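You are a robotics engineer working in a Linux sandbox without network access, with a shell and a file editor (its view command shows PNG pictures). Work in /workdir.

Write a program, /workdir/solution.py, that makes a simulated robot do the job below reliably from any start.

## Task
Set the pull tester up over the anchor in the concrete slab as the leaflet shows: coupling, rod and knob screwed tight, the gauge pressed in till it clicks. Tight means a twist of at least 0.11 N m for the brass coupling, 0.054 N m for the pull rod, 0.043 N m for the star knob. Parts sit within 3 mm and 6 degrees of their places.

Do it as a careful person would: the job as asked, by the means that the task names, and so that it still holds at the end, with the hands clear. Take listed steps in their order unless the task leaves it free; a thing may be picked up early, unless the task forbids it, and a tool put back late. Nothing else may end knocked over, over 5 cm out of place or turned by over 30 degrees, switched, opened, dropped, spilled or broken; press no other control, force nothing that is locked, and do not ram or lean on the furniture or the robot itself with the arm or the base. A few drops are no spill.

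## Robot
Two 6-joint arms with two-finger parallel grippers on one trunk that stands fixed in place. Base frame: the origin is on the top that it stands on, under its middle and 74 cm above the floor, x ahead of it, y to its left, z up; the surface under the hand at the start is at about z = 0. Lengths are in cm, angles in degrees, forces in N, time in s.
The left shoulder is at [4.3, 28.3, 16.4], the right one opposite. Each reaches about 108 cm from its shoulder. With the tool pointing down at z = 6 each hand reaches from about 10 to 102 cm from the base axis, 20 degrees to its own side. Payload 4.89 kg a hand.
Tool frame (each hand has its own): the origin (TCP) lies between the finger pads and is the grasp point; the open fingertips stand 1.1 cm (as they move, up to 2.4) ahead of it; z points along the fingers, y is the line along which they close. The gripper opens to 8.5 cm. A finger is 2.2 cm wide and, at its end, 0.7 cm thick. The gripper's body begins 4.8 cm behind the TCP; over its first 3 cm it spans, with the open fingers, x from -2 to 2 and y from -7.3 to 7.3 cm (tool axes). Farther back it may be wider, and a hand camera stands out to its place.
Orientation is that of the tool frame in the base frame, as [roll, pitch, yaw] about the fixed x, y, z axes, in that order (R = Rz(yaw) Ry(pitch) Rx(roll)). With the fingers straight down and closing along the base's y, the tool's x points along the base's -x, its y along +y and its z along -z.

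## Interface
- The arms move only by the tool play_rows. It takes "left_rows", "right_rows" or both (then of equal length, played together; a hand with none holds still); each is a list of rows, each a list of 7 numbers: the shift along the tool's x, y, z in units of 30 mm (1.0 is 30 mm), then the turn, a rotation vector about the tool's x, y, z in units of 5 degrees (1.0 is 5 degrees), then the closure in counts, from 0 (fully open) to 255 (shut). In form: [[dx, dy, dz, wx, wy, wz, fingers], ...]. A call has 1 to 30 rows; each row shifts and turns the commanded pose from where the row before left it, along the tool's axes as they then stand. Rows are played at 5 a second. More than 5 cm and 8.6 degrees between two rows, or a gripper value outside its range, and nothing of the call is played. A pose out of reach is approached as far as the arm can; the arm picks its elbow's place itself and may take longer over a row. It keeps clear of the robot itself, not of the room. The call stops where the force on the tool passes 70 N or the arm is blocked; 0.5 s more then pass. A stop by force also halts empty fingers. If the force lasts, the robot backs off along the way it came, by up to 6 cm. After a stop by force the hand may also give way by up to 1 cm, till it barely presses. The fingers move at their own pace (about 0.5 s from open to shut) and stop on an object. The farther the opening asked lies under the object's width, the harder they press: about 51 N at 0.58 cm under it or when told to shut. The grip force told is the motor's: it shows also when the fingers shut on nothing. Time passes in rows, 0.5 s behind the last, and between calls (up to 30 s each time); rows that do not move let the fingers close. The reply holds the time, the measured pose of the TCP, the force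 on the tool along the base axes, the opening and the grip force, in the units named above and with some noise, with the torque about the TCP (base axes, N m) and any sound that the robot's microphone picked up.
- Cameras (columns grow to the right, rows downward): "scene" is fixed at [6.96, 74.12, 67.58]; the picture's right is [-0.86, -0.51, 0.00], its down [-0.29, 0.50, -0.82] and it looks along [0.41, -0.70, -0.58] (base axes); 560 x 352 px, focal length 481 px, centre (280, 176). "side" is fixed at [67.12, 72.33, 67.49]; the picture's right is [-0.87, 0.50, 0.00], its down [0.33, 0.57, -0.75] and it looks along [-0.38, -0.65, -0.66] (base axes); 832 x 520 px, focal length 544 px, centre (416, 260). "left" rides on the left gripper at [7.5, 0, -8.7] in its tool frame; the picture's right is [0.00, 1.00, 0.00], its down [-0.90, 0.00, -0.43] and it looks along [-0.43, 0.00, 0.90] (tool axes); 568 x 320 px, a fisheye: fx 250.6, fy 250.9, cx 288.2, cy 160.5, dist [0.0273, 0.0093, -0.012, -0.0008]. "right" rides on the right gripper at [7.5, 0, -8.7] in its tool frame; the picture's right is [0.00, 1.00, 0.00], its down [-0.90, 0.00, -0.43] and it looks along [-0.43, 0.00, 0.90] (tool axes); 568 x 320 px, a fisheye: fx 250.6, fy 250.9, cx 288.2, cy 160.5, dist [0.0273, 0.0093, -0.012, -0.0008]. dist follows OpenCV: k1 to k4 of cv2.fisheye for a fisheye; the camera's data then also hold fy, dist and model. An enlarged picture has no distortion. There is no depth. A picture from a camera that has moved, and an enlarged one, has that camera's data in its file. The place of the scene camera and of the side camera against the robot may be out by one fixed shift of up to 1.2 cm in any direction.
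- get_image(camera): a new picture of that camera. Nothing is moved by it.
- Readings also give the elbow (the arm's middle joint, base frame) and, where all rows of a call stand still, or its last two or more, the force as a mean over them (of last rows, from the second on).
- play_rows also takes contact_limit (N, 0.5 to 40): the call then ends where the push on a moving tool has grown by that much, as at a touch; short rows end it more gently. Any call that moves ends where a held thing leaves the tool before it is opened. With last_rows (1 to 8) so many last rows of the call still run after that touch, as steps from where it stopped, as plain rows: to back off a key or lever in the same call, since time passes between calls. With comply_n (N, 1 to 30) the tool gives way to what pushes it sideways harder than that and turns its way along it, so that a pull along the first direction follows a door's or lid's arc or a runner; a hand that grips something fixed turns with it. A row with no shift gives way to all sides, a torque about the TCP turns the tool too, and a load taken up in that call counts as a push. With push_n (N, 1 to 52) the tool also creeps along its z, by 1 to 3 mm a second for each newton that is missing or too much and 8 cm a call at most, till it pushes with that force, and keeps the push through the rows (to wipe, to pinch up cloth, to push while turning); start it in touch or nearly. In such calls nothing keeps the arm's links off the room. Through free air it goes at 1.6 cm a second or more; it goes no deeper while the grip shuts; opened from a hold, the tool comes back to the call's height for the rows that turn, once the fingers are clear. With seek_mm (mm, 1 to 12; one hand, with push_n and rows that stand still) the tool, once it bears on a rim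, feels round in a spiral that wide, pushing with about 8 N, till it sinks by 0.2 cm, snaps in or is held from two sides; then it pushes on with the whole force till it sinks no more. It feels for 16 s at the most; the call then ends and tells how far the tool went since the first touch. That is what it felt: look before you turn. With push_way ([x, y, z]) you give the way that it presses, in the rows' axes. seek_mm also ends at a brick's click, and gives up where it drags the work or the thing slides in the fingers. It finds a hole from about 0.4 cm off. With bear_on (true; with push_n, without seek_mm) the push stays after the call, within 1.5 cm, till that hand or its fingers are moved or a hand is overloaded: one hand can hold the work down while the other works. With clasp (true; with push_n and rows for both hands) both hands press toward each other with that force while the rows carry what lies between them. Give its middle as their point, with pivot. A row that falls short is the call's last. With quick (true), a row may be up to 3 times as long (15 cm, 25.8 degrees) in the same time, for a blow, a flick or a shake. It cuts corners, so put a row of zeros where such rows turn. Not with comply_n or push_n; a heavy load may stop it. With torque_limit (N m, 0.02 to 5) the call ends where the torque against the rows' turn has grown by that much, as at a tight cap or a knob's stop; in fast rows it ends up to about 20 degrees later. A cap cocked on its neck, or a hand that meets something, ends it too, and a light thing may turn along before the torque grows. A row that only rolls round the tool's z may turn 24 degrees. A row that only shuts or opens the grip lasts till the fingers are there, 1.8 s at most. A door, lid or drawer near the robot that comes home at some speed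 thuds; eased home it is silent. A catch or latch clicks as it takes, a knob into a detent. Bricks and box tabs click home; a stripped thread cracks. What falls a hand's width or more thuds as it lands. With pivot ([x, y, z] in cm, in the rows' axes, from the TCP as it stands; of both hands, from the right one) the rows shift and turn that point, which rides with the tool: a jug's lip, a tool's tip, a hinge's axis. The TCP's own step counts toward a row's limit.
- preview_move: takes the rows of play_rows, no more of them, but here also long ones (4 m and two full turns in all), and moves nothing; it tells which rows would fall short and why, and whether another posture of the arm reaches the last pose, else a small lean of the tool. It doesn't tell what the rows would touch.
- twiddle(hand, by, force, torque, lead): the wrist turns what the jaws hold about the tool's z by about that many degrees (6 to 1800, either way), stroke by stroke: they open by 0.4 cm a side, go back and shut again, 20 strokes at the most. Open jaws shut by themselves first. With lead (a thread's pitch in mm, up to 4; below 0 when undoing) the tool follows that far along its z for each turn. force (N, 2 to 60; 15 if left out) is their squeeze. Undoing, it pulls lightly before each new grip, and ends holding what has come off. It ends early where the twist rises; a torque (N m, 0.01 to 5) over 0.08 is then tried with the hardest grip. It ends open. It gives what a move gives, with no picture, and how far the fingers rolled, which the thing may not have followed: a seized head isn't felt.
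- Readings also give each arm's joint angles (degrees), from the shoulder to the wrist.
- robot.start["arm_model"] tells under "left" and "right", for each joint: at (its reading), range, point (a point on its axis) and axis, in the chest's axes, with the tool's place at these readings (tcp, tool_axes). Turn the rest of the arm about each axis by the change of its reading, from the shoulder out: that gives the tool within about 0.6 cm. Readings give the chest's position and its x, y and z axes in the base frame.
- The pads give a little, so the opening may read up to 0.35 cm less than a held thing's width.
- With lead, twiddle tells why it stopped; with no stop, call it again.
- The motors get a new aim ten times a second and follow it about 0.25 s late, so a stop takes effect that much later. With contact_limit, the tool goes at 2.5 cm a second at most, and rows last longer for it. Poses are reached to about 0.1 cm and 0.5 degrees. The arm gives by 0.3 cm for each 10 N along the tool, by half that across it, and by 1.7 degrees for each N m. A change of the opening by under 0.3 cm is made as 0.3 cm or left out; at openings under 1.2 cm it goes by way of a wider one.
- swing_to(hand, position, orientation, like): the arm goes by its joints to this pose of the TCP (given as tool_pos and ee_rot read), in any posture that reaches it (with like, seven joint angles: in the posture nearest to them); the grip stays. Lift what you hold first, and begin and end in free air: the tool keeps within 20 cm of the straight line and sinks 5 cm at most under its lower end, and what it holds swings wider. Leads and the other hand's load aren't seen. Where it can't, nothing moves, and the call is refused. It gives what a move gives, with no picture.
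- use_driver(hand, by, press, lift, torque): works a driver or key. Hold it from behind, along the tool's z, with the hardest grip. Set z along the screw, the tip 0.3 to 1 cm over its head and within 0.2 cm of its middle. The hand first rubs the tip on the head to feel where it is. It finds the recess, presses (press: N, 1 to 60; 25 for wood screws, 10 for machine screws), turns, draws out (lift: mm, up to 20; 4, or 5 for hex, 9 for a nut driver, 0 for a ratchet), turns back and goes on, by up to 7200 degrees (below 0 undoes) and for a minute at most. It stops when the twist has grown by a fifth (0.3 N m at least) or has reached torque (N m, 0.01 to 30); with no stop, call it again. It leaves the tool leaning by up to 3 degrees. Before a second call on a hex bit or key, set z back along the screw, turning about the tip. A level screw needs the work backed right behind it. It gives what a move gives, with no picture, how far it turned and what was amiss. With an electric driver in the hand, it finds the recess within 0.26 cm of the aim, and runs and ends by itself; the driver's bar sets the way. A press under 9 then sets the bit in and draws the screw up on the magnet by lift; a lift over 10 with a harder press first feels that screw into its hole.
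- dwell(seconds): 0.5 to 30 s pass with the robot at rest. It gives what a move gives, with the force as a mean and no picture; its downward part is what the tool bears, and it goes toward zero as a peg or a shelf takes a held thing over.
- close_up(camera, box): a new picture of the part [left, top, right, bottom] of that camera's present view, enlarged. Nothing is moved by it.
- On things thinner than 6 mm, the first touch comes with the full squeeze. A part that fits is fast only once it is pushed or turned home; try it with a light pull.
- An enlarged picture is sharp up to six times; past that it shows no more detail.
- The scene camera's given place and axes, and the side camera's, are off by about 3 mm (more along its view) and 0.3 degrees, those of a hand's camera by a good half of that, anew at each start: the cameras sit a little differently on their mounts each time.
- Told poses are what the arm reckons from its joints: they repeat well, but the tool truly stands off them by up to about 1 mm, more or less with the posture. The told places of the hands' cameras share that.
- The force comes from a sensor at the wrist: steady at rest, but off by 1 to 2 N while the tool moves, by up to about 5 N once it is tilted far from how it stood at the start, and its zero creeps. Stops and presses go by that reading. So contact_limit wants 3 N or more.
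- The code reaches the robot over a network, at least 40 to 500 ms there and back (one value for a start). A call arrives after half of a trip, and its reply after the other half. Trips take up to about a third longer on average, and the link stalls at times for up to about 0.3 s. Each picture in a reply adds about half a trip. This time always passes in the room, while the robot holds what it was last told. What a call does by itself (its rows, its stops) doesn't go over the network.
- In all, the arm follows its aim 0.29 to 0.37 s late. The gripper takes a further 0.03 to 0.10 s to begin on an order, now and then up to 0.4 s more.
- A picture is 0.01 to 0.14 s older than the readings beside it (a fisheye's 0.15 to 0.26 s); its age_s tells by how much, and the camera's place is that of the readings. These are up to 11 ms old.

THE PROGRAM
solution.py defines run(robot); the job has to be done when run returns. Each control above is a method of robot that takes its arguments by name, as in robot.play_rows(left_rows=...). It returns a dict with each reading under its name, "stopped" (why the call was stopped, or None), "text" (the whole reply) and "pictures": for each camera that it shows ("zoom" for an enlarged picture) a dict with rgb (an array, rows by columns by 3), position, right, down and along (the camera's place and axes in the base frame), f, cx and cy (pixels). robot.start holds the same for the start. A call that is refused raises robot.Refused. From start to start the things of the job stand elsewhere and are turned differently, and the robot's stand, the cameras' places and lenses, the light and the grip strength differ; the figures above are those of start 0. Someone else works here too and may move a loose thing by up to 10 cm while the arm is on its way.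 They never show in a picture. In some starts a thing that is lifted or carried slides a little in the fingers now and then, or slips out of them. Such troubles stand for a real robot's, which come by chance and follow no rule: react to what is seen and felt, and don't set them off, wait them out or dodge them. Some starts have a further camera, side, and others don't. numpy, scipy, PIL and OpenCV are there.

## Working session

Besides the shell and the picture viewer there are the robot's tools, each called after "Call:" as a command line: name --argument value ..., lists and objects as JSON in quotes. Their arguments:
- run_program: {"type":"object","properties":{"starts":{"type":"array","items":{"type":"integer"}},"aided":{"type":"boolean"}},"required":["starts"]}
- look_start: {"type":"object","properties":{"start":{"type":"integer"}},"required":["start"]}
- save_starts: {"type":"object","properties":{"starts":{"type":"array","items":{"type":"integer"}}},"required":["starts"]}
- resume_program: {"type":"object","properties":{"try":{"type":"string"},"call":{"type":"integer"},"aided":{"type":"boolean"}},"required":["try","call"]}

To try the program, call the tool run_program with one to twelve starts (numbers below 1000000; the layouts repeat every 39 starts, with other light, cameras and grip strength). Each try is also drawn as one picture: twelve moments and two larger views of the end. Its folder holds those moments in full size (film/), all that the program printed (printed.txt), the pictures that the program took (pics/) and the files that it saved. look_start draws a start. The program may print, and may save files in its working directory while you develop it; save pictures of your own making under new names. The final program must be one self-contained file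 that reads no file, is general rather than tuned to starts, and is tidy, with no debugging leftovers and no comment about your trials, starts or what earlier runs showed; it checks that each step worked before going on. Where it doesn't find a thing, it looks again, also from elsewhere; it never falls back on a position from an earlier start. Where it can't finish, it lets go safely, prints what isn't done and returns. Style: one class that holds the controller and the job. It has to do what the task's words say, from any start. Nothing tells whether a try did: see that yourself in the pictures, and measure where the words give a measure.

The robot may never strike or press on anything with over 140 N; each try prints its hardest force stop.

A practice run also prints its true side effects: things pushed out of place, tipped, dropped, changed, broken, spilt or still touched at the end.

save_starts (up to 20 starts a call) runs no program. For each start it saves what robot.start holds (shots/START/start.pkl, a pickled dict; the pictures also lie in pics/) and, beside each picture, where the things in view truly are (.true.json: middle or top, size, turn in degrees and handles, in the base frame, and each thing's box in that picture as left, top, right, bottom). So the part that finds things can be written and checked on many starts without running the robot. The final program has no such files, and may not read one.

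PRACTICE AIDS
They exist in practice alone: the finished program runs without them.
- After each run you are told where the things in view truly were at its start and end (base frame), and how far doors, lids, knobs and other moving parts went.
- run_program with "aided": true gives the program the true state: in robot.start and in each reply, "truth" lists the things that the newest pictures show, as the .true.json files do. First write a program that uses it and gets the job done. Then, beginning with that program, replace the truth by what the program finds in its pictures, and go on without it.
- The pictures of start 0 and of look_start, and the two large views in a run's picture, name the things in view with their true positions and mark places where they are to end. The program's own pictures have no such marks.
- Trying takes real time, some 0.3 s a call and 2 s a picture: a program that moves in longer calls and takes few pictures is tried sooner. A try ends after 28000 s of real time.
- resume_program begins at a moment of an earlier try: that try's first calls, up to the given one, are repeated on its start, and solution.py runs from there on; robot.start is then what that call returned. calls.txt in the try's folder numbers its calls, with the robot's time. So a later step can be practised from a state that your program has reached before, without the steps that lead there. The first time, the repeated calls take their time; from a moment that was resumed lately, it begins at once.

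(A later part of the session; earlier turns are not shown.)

```bash
cd /workdir && ls && ls src dev runs && wc -l src/*.py && cat src/a_geometry.py src/b_shapes.py
```

```text
__pycache__
build.sh
dev
mont.py
pics
runs
sheet.py
shots
solution.py
src
start0
v
dev:
__pycache__
base.py
core.py
grid.py
job.py
show.py
t1.py
t2.py
t3.py
t4.py
t5.py
x1.py

runs:
002_start0
003_start13
004_start0
005_start0
006_start1
006_start13
006_start3
007_start3
008_start3
009_start3
010_start3
011_start3
012_start3

src:
a_geometry.py
b_shapes.py
c_models.py
d_vision.py
e_arms.py
m_motion.py
   97 src/a_geometry.py
  163 src/b_shapes.py
   76 src/c_models.py
  210 src/d_vision.py
  157 src/e_arms.py
  224 src/m_motion.py
  927 total
"""Sets the pull tester up over the anchor, in the leaflet's order.

Lengths are in cm, angles in degrees, forces in N. A pose is a 4 x 4 matrix. The parts are found by
fitting models of them to the edges in the hand cameras' pictures; the same models keep the arms clear.
"""
import functools
import math
from types import SimpleNamespace as Record

import cv2
import numpy as np
from scipy.spatial.transform import Rotation

# ---------------------------------------------------------------------------------------- geometry

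X, Y, Z = np.eye(3)


def dot(a, b):
    return np.sum(a * b, -1)


def length(v):
    return np.sqrt(dot(v, v))


def unit(v):
    v = np.asarray(v, float)
    return v / np.maximum(length(v), 1e-12)[..., None]


def heading(degrees):
    return np.array([math.cos(math.radians(degrees)), math.sin(math.radians(degrees)), 0.0])


def bearing_of(v):
    return math.degrees(math.atan2(v[1], v[0]))


def between(a, b):
    return math.degrees(math.acos(np.clip(unit(a) @ unit(b), -1, 1)))


def wrapped(degrees, period=360):
    return (degrees + period / 2) % period - period / 2


def frame(axes, origin=(0, 0, 0)):
    pose = np.eye(4)
    pose[:3, :3], pose[:3, 3] = axes, origin
    return pose


def shift(*by):
    return frame(np.eye(3), np.hstack(by))


def turn(axis, degrees):
    return frame(cv2.Rodrigues(unit(axis) * math.radians(degrees))[0])


def nudge(step):
    """The pose of a small step: a shift, then a rotation vector in radians."""
    return frame(cv2.Rodrigues(np.array(step[3:6], float))[0], step[:3])


def step_of(pose):
    return np.hstack([pose[:3, 3], Rotation.from_matrix(pose[:3, :3]).as_rotvec()])


def inverse(pose):
    return frame(pose[:3, :3].T, -pose[:3, :3].T @ pose[:3, 3])


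def carry(pose, points):
    return np.asarray(points, float) @ pose[:3, :3].T + pose[:3, 3]


def aligned(a, b):
    """The least rotation that takes direction a to direction b."""
    axis = np.cross(a, b)
    if length(axis) < 1e-6:
        axis = np.cross(a, X if abs(a[0]) < 0.9 else Y)
    return turn(axis, between(a, b))


def about(point, rotation):
    return shift(point) @ rotation @ shift(-np.asarray(point))


def tilt_of(pose):
    return between(pose[:3, 2], Z)


def upright(origin, yaw=0.0):
    return shift(origin) @ turn(Z, yaw)


# ------------------------------------------------------------------------------------------ shapes

STEEL, BRASS, ORANGE, BLUE, BLACK, WHITE, WOOD, STONE = range(8)


def tube(radius, low, high, hole=0.0, at=(0, 0)):
    """A solid as (pose, half sizes, hole); a tube has a y size of 0."""
    return shift(at, (low + high) / 2), (radius, 0.0, (high - low) / 2), hole


def block(xs, ys, zs, pose=np.eye(4)):
    spans = np.array([xs, ys, zs], float)
    return pose @ shift(spans.mean(1)), np.abs(spans[:, 1] - spans[:, 0]) / 2, 0.0


def pack(solids):
    poses, halves, holes = zip(*solids)
    return Record(pose=np.array(poses), half=np.array(halves, float), hole=np.array(holes, float))


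def placed(solids, pose):
    return Record(pose=pose @ solids.pose, half=solids.half, hole=solids.hole)


def chosen(record, keep):
    return Record(**{key: value[keep] for key, value in vars(record).items()})


def joined(records):
    return Record(**{key: np.concatenate([vars(r)[key] for r in records]) for key in vars(records[0])})


def into(solids, points):
    """Points in the frame of each solid, as (solid, point, xyz)."""
    return (points[None] - solids.pose[:, None, :3, 3]) @ solids.pose[:, :3, :3]


def distances(solids, points):
    """Signed distance from each solid to each point."""
    local = into(solids, points)
    over = np.abs(local) - solids.half[:, None]
    ring = solids.half[:, 1] == 0
    radius = np.hypot(local[ring, :, 0], local[ring, :, 1])
    hole = np.where(solids.hole[ring] > 0, solids.hole[ring], -99)
    over[ring, :, 0] = np.maximum(radius - solids.half[ring, :1], hole[:, None] - radius)
    over[ring, :, 1] = -99
    return length(np.maximum(over, 0)) + np.minimum(over.max(-1), 0)


def distance(solids, points):
    return distances(solids, points).min(0, initial=99.0)


def hidden(solids, points, eye, skin=0.03):
    """Which points have a solid between them and the eye."""
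    if not len(solids.hole) or not len(points):
        return np.zeros(len(points), bool)
    start = into(solids, points)
    ray = into(solids, eye[None]) - start
    ray[np.abs(ray) < 1e-9] = 1e-9
    half = np.maximum(solids.half - skin, 0.01)[:, None]
    ring = solids.half[:, 1] == 0
    half[ring, :, 1] = half[ring, :, 0]
    a, b = (-half - start) / ray, (half - start) / ray
    enter, leave = np.minimum(a, b).max(-1).clip(0), np.maximum(a, b).min(-1).clip(None, 1)
    flat, way = start[ring, :, :2], ray[ring, :, :2]
    rate = dot(way, way)
    nearest = -dot(flat, way) / rate
    miss = dot(flat, flat) - nearest ** 2 * rate
    outer = np.sqrt(np.maximum(half[ring, :, 0] ** 2 - miss, 0) / rate)
    hole = np.where(solids.hole[ring] > 0, solids.hole[ring] + skin, 0)[:, None]
    inner = np.sqrt(np.maximum(hole ** 2 - miss, 0) / rate)
    enter[ring], leave[ring] = np.maximum(enter[ring], nearest - outer), np.minimum(leave[ring], nearest + outer)
    blocked = leave > enter
    blocked[ring] &= (enter[ring] < nearest - inner) | (leave[ring] > nearest + inner)
    return blocked.any(0)


def loft(outlines, colours, closed=False, spacing=0.2, trust=1.0):
    """Edge and face samples of the surface that runs through a row of counterclockwise outlines."""
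    here = np.array(outlines, float)
    there = np.roll(here, -1, 0)
    ahead, beyond = np.roll(here, -1, 1), np.roll(there, -1, 1)
    twice = np.cross(beyond - here, there - ahead)
    normal, area = unit(twice), length(twice) / 2
    level = np.broadcast_to(np.arange(len(here))[:, None], area.shape)
    real = (level < len(here) - 1) | closed
    edges = []
    for start, end, other, keep in ((here, ahead, np.roll(normal, 1, 0), real & np.roll(real, 1, 0)),
                                    (here, there, np.roll(normal, 1, 1), real)):
        start, way, first, second = start[keep], (end - start)[keep], normal[keep], other[keep]
        count = np.ceil(length(way) / spacing).astype(int).clip(1)
        owner = np.repeat(np.arange(len(count)), count)
        along = (np.arange(len(owner)) - (np.cumsum(count) - count)[owner] + 0.5) / count[owner]
        bend = dot(np.cross(second, first), unit(way)) * (-1 if end is ahead else 1)
        edges.append(chosen(Record(at=start[owner] + along[:, None] * way[owner], way=unit(way)[owner],
                                   first=first[owner], second=second[owner], bend=bend[owner],
                                   size=(length(way) / count)[owner] * trust), np.abs(bend[owner]) > 1e-3))
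    random = np.random.default_rng(0)
    odds = (area * real).ravel()
    pick = random.choice(area.size, min(400, int(odds.sum() / spacing ** 2 / 3) + 8), p=odds / odds.sum())
    u, v = random.uniform(0.1, 0.9, (2, len(pick), 1))
    a, b, c, d = (corner.reshape(-1, 3)[pick] for corner in (here, ahead, there, beyond))
    faces = Record(at=(a + u * (b - a)) * (1 - v) + (c + u * (d - c)) * v, normal=normal.reshape(-1, 3)[pick],
                   colour=np.resize(colours, len(here))[level.ravel()[pick]])
    return joined(edges), faces


def lathe(profile, colours, at=(0, 0), lobes=(), **options):
    """A turned piece. The profile (radius, height) runs from the bottom's middle round to the top's."""
    steps = 72 if lobes or max(r for r, _ in profile) > 1.4 else 36
    angle = np.arange(steps) * 2 * np.pi / steps
    outlines, solids = [], []
    for index, (radius, height) in enumerate(profile):
        radius = max(radius, 1e-3) + (lobes[index] * np.cos(6 * angle) if lobes else 0)
        outlines.append(np.stack([at[0] + radius * np.cos(angle), at[1] + radius * np.sin(angle),
                                  np.full(steps, height)], 1))
    hole = min(r for r, _ in profile)
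    least = [(r - (lobes[i] if lobes else 0), z) for i, (r, z) in enumerate(profile)]
    for (r0, z0), (r1, z1) in zip(least, least[1:]):
        if z1 > z0 and min(r0, r1) > hole + 0.05:
            low = solids[-1][0][2, 3] - 0.06 + solids[-1][1][2] if solids and min(r0, r1) < solids[-1][1][0] else z0
            solids.append(tube(min(r0, r1), low, z1, hole, at))
    return *loft(outlines, colours, hole > 0, **options), solids


def prism(outline, low, high, colour, **options):
    outline = np.array(outline, float)
    middle = outline * 1e-3 + outline.mean(0) * (1 - 1e-3)
    levels = ((middle, low), (outline, low), (outline, high), (middle, high))
    return loft([np.column_stack([ring, np.full(len(ring), z)]) for ring, z in levels], colour, **options)


def bar(xs, ys, zs, colour, **options):
    corners = [(xs[0], ys[0]), (xs[1], ys[0]), (xs[1], ys[1]), (xs[0], ys[1])]
    return *prism(corners, *zs, colour, **options), [block(xs, ys, zs)]


def bore(radius, low, high, at, colour):
    """The rims of a hole."""
    profile = [(radius + 0.1, high), (radius, high), (radius, low), (radius + 0.1, low)]
    return *lathe(profile, colour, at)[:2], []


def moved(piece, pose):
    edges, faces, solids = piece
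    edges, faces, axes = Record(**vars(edges)), Record(**vars(faces)), pose[:3, :3].T
    edges.at, faces.at, faces.normal = carry(pose, edges.at), carry(pose, faces.at), faces.normal @ axes
    edges.way, edges.first, edges.second = edges.way @ axes, edges.first @ axes, edges.second @ axes
    return edges, faces, [(pose @ where, half, hole) for where, half, hole in solids]


def model(*pieces, extra=(), **facts):
    edges, faces = joined([p[0] for p in pieces]), joined([p[1] for p in pieces])
    solids = pack([solid for p in pieces for solid in p[2]] + list(extra))
    edges, faces = (chosen(samples, distance(solids, samples.at) > -0.05) for samples in (edges, faces))
    low, high = edges.at.min(0), edges.at.max(0)
    middle = np.array([facts.pop('middle_x', 0.0), 0.0, (low[2] + high[2]) / 2])
    cells = np.unique(np.round(edges.at / 0.45), axis=0, return_index=True)[1]
    return Record(edges=edges, faces=faces, solids=solids, middle=middle, height=high[2], hull=edges.at[cells],
                  radius=length(edges.at - middle).max(), **facts)
```

```bash
cd /workdir && cat src/c_models.py src/d_vision.py
```

```text
SOCKET_CIRCLE = 5.4
SLAB_TOP = 6.5
PLATE_TOP = 6.9
SOCKET_TOP = 8.45
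STUD_TOP = 7.8
PORT = 6.6
FLOOR_TOP = 1.4
PEG = (0.8, -6.6)
ROD_HOLE = (7.8, 7.6)


def holder(deep, wide, rail, top, holes):
    return [bar((-deep, deep - 0.01), (0.01 - wide, wide - 0.01), (0, FLOOR_TOP), WOOD, spacing=0.5),
            bar((rail, deep), (-wide, wide), (0, top), WOOD, spacing=0.5),
            *(bore(radius, FLOOR_TOP, top, at, WOOD) for radius, at in holes)]


def build_models():
    """Each thing's shape. hold is where the fingers take it: its width, and from which height to which."""
    spokes = [turn(Z, angle) for angle in (0, 120, 240)]
    half_round = [(SOCKET_CIRCLE + 1.15 * math.cos(a), 1.15 * math.sin(a)) for a in np.linspace(-np.pi / 2, np.pi / 2, 13)]
    spoke = (*prism([(1.5, -1.15)] + half_round + [(1.5, 1.15)], 0, 1.0, ORANGE),
             [block((0.8, SOCKET_CIRCLE - 0.53), (-1.15, 1.15), (0, 1.0)), tube(1.15, 0, 1.0, 0.53, (SOCKET_CIRCLE, 0))])
    socket = lathe([(0.92, PLATE_TOP), (1.38, PLATE_TOP), (1.38, SOCKET_TOP), (1.08, SOCKET_TOP), (0.92, SOCKET_TOP - 0.18)],
                   BLACK, (SOCKET_CIRCLE, 0))
    bracket = [bar((-3.9, 3.9), (9.4, 12.2), (0, 0.35), BLACK, spacing=0.5, trust=0.1),
               bar((-3.9, 3.9), (9.4, 9.75), (0.35, 3.3), BLACK, spacing=0.5, trust=0.1)]
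    board = shift(-9.65, 0, 0.15) @ turn(Y, 30)
    return dict(
        slab=model(
            bar((-9.4, 9.4), (-9.4, 9.4), (0, SLAB_TOP), STONE, spacing=0.5, trust=0.1),
            lathe([(2.4, SLAB_TOP), (7.18, SLAB_TOP), (7.18, PLATE_TOP), (2.4, PLATE_TOP)], STEEL, trust=0.5),
            lathe([(0, SLAB_TOP), (0.8, SLAB_TOP), (0.8, SLAB_TOP + 0.08), (0.6, SLAB_TOP + 0.08), (0.6, STUD_TOP - 0.15),
                   (0.43, STUD_TOP), (0, STUD_TOP)], STEEL),
            *(moved(socket, s) for s in spokes), *(moved(b, turn(Z, a)) for b in bracket for a in (0, 180)),
            extra=[tube(0.75, 0, 1.1, 0, (x, y)) for x in (-2.2, 2.2) for y in (-11.1, 11.1)], period=360),
        rod_holder=model(*holder(10.2, 10.6, 5.2, 2.8, [(0.53, (7.8, -3.0)), (0.65, ROD_HOLE)]),
                         extra=[tube(1.0, 1.3, 2.3, 0, PEG), tube(0.55, 2.2, 3.3, 0, PEG)], period=360),
        leg_holder=model(*holder(9.8, 7.8, 4.6, 3.0, [(0.97, (7.2, y)) for y in (-5.2, 0, 5.2)]), period=360),
        leaflet=model(moved(bar((0, 0.3), (-21, 21), (0, 30.5), WHITE, spacing=1.0), board),
                      extra=[block((0.3, 4), (-21, 21), (2, 28), board), block((-3, 9.7), (-21, 21), (0, 10)),
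                             block((2.5, 9.7), (-21, 21), (10, 20))], period=360),
        coupling=model(
            lathe([(0.6, 0.12), (0.72, 0), (1.52, 0), (1.6, 0.08), (1.6, 0.42), (1.52, 0.5), (1.3, 0.5), (1.3, 3.3),
                   (1.2, 3.4), (0.72, 3.4), (0.6, 3.28)], BRASS), period=0, hold=(2.6, 1.2, 3.3)),
        rod=model(
            lathe([(0, 0), (0.45, 0), (0.58, 0.15), (0.58, 1.0), (0.92, 1.0), (1.0, 1.08), (1.0, 2.12), (0.92, 2.2),
                   (0.58, 2.2), (0.51, 6.85), (0.58, 6.9), (0.58, 10.45), (0.42, 10.65), (0, 10.65)], STEEL),
            period=0, hold=(1.16, 7.3, 10.4)),
        leg=model(
            lathe([(0, 0), (0.75, 0), (0.9, 0.15), (0.9, 5.45), (0.5, 5.45), (0.5, 6.1), (0.3, 6.35), (0, 6.35)], STEEL),
            period=0, hold=(1.8, 2.6, 5.4)),
        bridge=model(
            lathe([(0.65, 0), (2.45, 0), (2.45, 1.0), (2.2, 1.0), (2.2, 2.12), (2.12, 2.2), (0.65, 2.2)], ORANGE),
            *(moved(spoke, s) for s in spokes),
            *(moved(bore(0.53, 0, 1.0, (SOCKET_CIRCLE, 0), ORANGE), s) for s in spokes), period=120, hold=(4.4, 1.18, 2.1)),
        cell=model(
            lathe([(0.66, 0), (2.4, 0), (2.5, 0.1), (2.5, 2.7), (2.4, 2.8), (0.66, 2.8)], BLUE),
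            bar((2.3, PORT - 0.8), (-0.6, 0.6), (0.9, 1.9), STEEL),
            lathe([(0.48, 0.4), (1.0, 0.4), (1.0, 2.4), (0.6, 2.4), (0.48, 2.28)], BRASS, (PORT, 0)),
            period=360, middle_x=2.55, hold=(5.0, 0.6, 2.7)),
        bearing=model(
            lathe([(0.66, 0), (1.6, 0), (1.6, 0.35), (1.5, 0.35), (1.5, 0.75), (1.6, 0.75), (1.6, 1.1), (0.66, 1.1)],
                  [STEEL, STEEL, STEEL, BRASS, STEEL, STEEL, STEEL, STEEL]), period=0, hold=(3.2, 0.17, 1.1)),
        washer=model(lathe([(0.66, 0), (1.5, 0), (1.5, 0.3), (0.66, 0.3)], BLACK), period=0, hold=(3.0, -0.2, 0.3)),
        knob=model(
            lathe([(0.6, 0), (1.3, 0), (1.3, 1.2), (2.35, 1.4), (2.55, 1.6), (2.55, 2.85), (2.3, 3.1), (0.6, 3.1)], BLACK,
                  lobes=(0, 0, 0, 0.23, 0.25, 0.25, 0.225, 0)),
            extra=[tube(0.55, 1.55, 2.9, 0, 2.22 * heading(a)[:2]) for a in range(0, 360, 60)], period=60,
            hold=(5.05, 1.2, 2.85)),
        gauge=model(
            lathe([(0, 0), (0.32, 0), (0.45, 0.15), (0.45, 1.2), (0.75, 1.2), (0.75, 2.0), (2.3, 2.0), (2.47, 2.2),
                   (2.47, 3.85), (2.35, 4.0), (2.2, 4.0), (0, 4.0)], [BRASS] * 5 + [STEEL] * 5 + [WHITE]),
            period=0, hold=(4.9, 1.9, 3.85)))

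# ------------------------------------------------------------------------------------------ vision

NOTHING = chosen(pack([tube(1, 0, 1)]), slice(0))


def make_view(picture, pose, blockers):
    """A picture ready for fitting; blockers are the robot's own solids as they stood."""
    light = cv2.GaussianBlur(np.sqrt(picture['rgb'].astype(np.float32) + 12) * 16, (0, 0), 0.8)
    grain = np.median(np.abs(np.diff(light, 2, axis=1))) * 1.5
    return Record(rgb=picture['rgb'], light=light, floor=max(0.35, 1.3 * grain), pose=pose, blockers=blockers,
                  f=picture['f'], centre=np.array([picture['cx'], picture['cy']]) - 0.5,
                  size=np.array(picture['rgb'].shape[1::-1]), channels=None)


def project(view, points):
    local = (points - view.pose[:3, 3]) @ view.pose[:3, :3]
    depth = np.maximum(local[..., 2:], 0.5)
    return view.f * local[..., :2] / depth + view.centre, depth[..., 0]


def inside(view, pixels, margin=3):
    return np.all((pixels > margin) & (pixels < view.size - 1 - margin), -1)


def sample(image, pixels):
    flat = pixels.reshape(len(pixels), -1, 2).astype(np.float32)
    values = cv2.remap(image, flat, None, cv2.INTER_LINEAR, borderMode=cv2.BORDER_REPLICATE)
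    return values.reshape(pixels.shape[:-1] + image.shape[2:])


def in_the_way(solids, eye, point, radius):
    """The solids that may hide something within the radius of the point."""
    offset, way = solids.pose[:, :3, 3] - eye, point - eye
    nearest = np.clip(offset @ way / (way @ way), 0, 1)[:, None] * way
    return chosen(solids, length(offset - nearest) < radius + length(solids.half))


def outline(shape, pose, view, others=NOTHING, pitch=3.0):
    """The shape's edges as the view should show them, a sample for about every pitch pixels."""
    edges, eye = shape.edges, carry(inverse(pose), view.pose[:3, 3])
    sight = eye - edges.at
    first, second = np.einsum('ij,ij->i', sight, edges.first) > 0, np.einsum('ij,ij->i', sight, edges.second) > 0
    rim, crease = (first != second) & (edges.bend > 0), first & second & (np.abs(edges.bend) > 0.45)
    index = np.nonzero(rim | crease)[0]
    at = carry(pose, edges.at[index])
    pixel, depth = project(view, at)
    way = (project(view, at + 0.01 * edges.way[index] @ pose[:3, :3].T)[0] - pixel) / 0.01
    span = length(way) * edges.size[index] * np.where(rim[index], 1.0, 0.6 * edges.bend[index] ** 2)
    keep = np.nonzero(np.diff(np.floor(np.cumsum(span) / pitch), prepend=0) > 0)[0]
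    whole = np.maximum(span[keep], pitch)
    free = ~hidden(shape.solids, edges.at[index[keep]], eye)
    keep, whole = keep[free], whole[free]
    free = inside(view, pixel[keep]) & ~hidden(others, at[keep], view.pose[:3, 3], 0.08)
    keep = keep[free]
    return Record(at=at[keep], pixel=pixel[keep], depth=depth[keep], across=unit(way[keep])[:, ::-1] * (1, -1),
                  weight=whole[free], share=whole[free] / max(whole.sum(), 1e-9))


def find_edges(view, seen, reach):
    """For each sample, the offsets in pixels and the strengths of the picture's edges across it."""
    stride = max(1.0, reach / 12)
    steps = np.arange(-int(reach / stride) - 3, int(reach / stride) + 4) * stride
    along = seen.across[:, ::-1] * (1, -1)
    strip = sample(view.light, seen.pixel[:, None, None] + steps[:, None, None] * seen.across[:, None, None]
                   + np.array([-2, -1, 0, 1, 2])[:, None] * stride * along[:, None, None])
    middle = strip.mean(2)
    slope = np.sqrt(np.mean((middle[:, 2:] - middle[:, :-2]) ** 2, -1)) / 2
    sideways = np.sqrt(np.mean((strip[:, 1:-1, 3:].mean(2) - strip[:, 1:-1, :2].mean(2)) ** 2, -1)) / 3
    before, peak, after = slope[:, 1:-3], slope[:, 2:-2], slope[:, 3:-1]
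    sharp = peak - 0.8 * np.minimum(np.minimum(slope[:, :-4], slope[:, 4:]), np.minimum(before, after))
    found = (peak >= before) & (peak > after) & (peak > 1.5 * sideways[:, 2:-2]) & (sharp > view.floor)
    offset = steps[3:-3] + stride * (after - before) / (2 * np.maximum(2 * peak - before - after, 1e-6))
    return offset, np.where(found, sharp / (sharp + 2.5 * view.floor), 0)


def match(view, seen, reach):
    """Each sample's likeliest edge: its offset in pixels and its strength."""
    offset, strength = find_edges(view, seen, reach)
    best = np.argmax(strength / (1 + (2.5 * offset / reach) ** 2), 1)[:, None]
    return np.take_along_axis(offset, best, 1)[:, 0], np.take_along_axis(strength, best, 1)[:, 0]


def pull(view, seen, centre):
    """How each sample moves across its edge, in pixels, with a shift and a turn about the centre."""
    flat = (seen.pixel - view.centre) / view.f
    local = np.column_stack([seen.across, -dot(seen.across, flat)]) * (view.f / seen.depth)[:, None]
    way = local @ view.pose[:3, :3].T
    return np.hstack([way, np.cross(seen.at - centre, way)])


def obstacles(view, world, point, radius):
    return in_the_way(joined([world, view.blockers]), view.pose[:3, 3], point, radius)


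def fit(shape, pose, views, world=NOTHING, reaches=(0.4, 0.25, 0.15, 0.08, 0.05), freedom=np.eye(6), prior=None):
    """Moves the pose, along the columns of freedom, till the shape's edges lie on those in the views.

    prior, if given, maps a pose to the rows and wanted values of further equations on the step."""
    others = [obstacles(v, world, carry(pose, shape.middle), shape.radius + 1) for v in views]
    for reach in reaches:
        centre = carry(pose, shape.middle)
        rows, gaps, weights, scales = [], [], [], []
        for view, solids in zip(views, others):
            pixels = view.f / length(centre - view.pose[:3, 3])
            seen = outline(shape, pose, view, solids, max(2.0, pixels * min(shape.radius, 5) / 22))
            if len(seen.at):
                gap, strength = match(view, seen, max(2.0, reach * pixels))
                rows.append(pull(view, seen, centre) / pixels)
                gaps.append(gap / pixels)
                weights.append(strength * seen.share * min(1.0, pixels / 30))
                scales.append(np.full(len(gap), max(0.7 / pixels, 0.35 * reach)))
        if not rows:
            break
        rows, gaps, weights, scales = np.vstack(rows), np.hstack(gaps), np.hstack(weights), np.hstack(scales)
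        stiff = np.diag([1, 1, 1] + [shape.radius ** 2 / 2] * 3) * 2e-4
        bias = np.zeros(6)
        if prior:
            more, wanted = prior(pose, centre)
            stiff, bias = stiff + more.T @ more, more.T @ wanted
        step = np.zeros(6)
        for loose in (3, 1.5, 1, 1):
            weighted = rows.T * weights / (1 + ((gaps - rows @ step) / scales / loose) ** 2) ** 2
            step = freedom @ np.linalg.solve(freedom.T @ (weighted @ rows + stiff) @ freedom,
                                             freedom.T @ (weighted @ gaps + bias))
        pose = about(centre, nudge(step)) @ pose
    return pose


def agreement(shape, pose, views, world=NOTHING):
    """The share of the shape's visible edges that the views show, and how many whole views' worth was visible."""
    centre, found, total = carry(pose, shape.middle), 0.0, 0.0
    for view in views:
        pixels = view.f / length(centre - view.pose[:3, 3])
        seen = outline(shape, pose, view, obstacles(view, world, centre, shape.radius),
                       max(2.0, pixels * min(shape.radius, 5) / 30))
        if len(seen.at):
            slack = max(0.9, 0.035 * pixels)
            offset, strength = find_edges(view, seen, 2.5 * slack)
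            found += seen.share @ (np.minimum(1.6 * strength, 1) * np.exp(-0.5 * (offset / slack) ** 2)).max(1)
            total += seen.share.sum()
    return found / (total + 0.02), total


def calibrate(shape, pose, views, world, freedom):
    """The shape's pose and the one correction of the camera's mount that make all views agree."""
    told, mount = [view.pose for view in views], np.zeros(6)
    stiff = np.diag([0] * freedom.shape[1] + [1 / 0.2] * 3 + [1 / 0.0035] * 3) ** 2 * 0.02 ** 2
    for reach in (0.5, 0.4, 0.3, 0.2, 0.15, 0.1, 0.07, 0.05, 0.05):
        rows, gaps, weights = [], [], []
        for view in views:
            pixels = view.f / length(pose[:3, 3] - view.pose[:3, 3])
            seen = outline(shape, pose, view, obstacles(view, world, pose[:3, 3], shape.radius))
            if len(seen.at):
                gap, strength = match(view, seen, max(2.0, reach * pixels))
                own = (pull(view, seen, view.pose[:3, 3]).reshape(-1, 2, 3) @ view.pose[:3, :3]).reshape(-1, 6)
                rows.append(np.hstack([pull(view, seen, pose[:3, 3]) @ freedom, -own]) / pixels)
                gaps.append(gap / pixels)
                weights.append(3 * strength * seen.share)
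        rows, gaps, weights = np.vstack(rows), np.hstack(gaps), np.hstack(weights)
        step, so_far = np.zeros(len(stiff)), np.hstack([np.zeros(freedom.shape[1]), mount])
        for loose in (3, 1.5, 1, 1):
            weighted = rows.T * weights / (1 + ((gaps - rows @ step) / (0.35 * reach + 0.01) / loose) ** 2) ** 2
            step = np.linalg.solve(weighted @ rows + stiff, weighted @ gaps - stiff @ so_far)
        pose, mount = about(pose[:3, 3], nudge(freedom @ step[:-6])) @ pose, mount + step[-6:]
        for view, base in zip(views, told):
            view.pose = base @ nudge(mount)
    return pose, nudge(mount)



def gaze(eyes, point, facings):
    """Tool poses whose camera sees the point from each eye, clear of the fingers, which lie toward the facing."""
    along = unit(point - eyes)
    right = unit(np.cross(facings, along))
    poses = np.tile(np.eye(4), (len(eyes), 1, 1))
    poses[:, :3] = np.stack([right, np.cross(along, right), along, eyes], -1)
    return poses @ turn(X, -13) @ inverse(CAMERA)


def camera_pose(picture):
    return frame(np.array([picture['right'], picture['down'], picture['along']], float).T, picture['position'])


def lens_pixels(picture, local):
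    """Where a whole picture, plain or fisheye, shows points given in its camera's frame."""
    angle = np.arctan2(length(local[..., :2]), local[..., 2])
    if 'dist' in picture:
        reach = angle * np.polyval([*picture['dist'][::-1], 1], angle.clip(0, 1.3) ** 2)
    else:
        reach = np.tan(angle.clip(0, 1.5))
    return unit(local[..., :2]) * reach[..., None] * picture['f'] + (picture['cx'], picture['cy'])


def table_corner(pictures):
    """The far right corner of the table, where the walls meet it: the top is bluer than they are."""
    xs, ys = np.arange(0, 90, 0.5), np.arange(-86, 5, 0.5)
    ground = np.stack(np.meshgrid(xs, ys, [0.0], indexing='ij'), -1)[:, :, 0]
    steps = np.zeros((2, len(xs), len(ys)))
    for picture in pictures:
        pixels = lens_pixels(picture, carry(inverse(camera_pose(picture)), ground))
        colour = np.log(sample(picture['rgb'].astype(np.float32), pixels) + 8)
        shown = np.all((pixels > 0) & (pixels < picture['rgb'].shape[1::-1]), -1) & (colour.max(-1) > 3.5)
        blue = np.where(shown, colour[..., 2] - colour[..., 0], np.nan)
        for axis in (0, 1):
            steps[axis] += np.nan_to_num(np.roll(blue, 2, axis) - np.roll(blue, -2, axis)).clip(-0.3, 0.3)
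    score = steps[0, :, ::-1].cumsum(1)[:, ::-1] - steps[1].cumsum(0)
    score = np.where(((xs > 55) & (xs < 86))[:, None] & (ys > -83) & (ys < -47), score, -np.inf)
    far, right = np.unravel_index(np.argmax(score), score.shape)
    return xs[far], ys[right]
```

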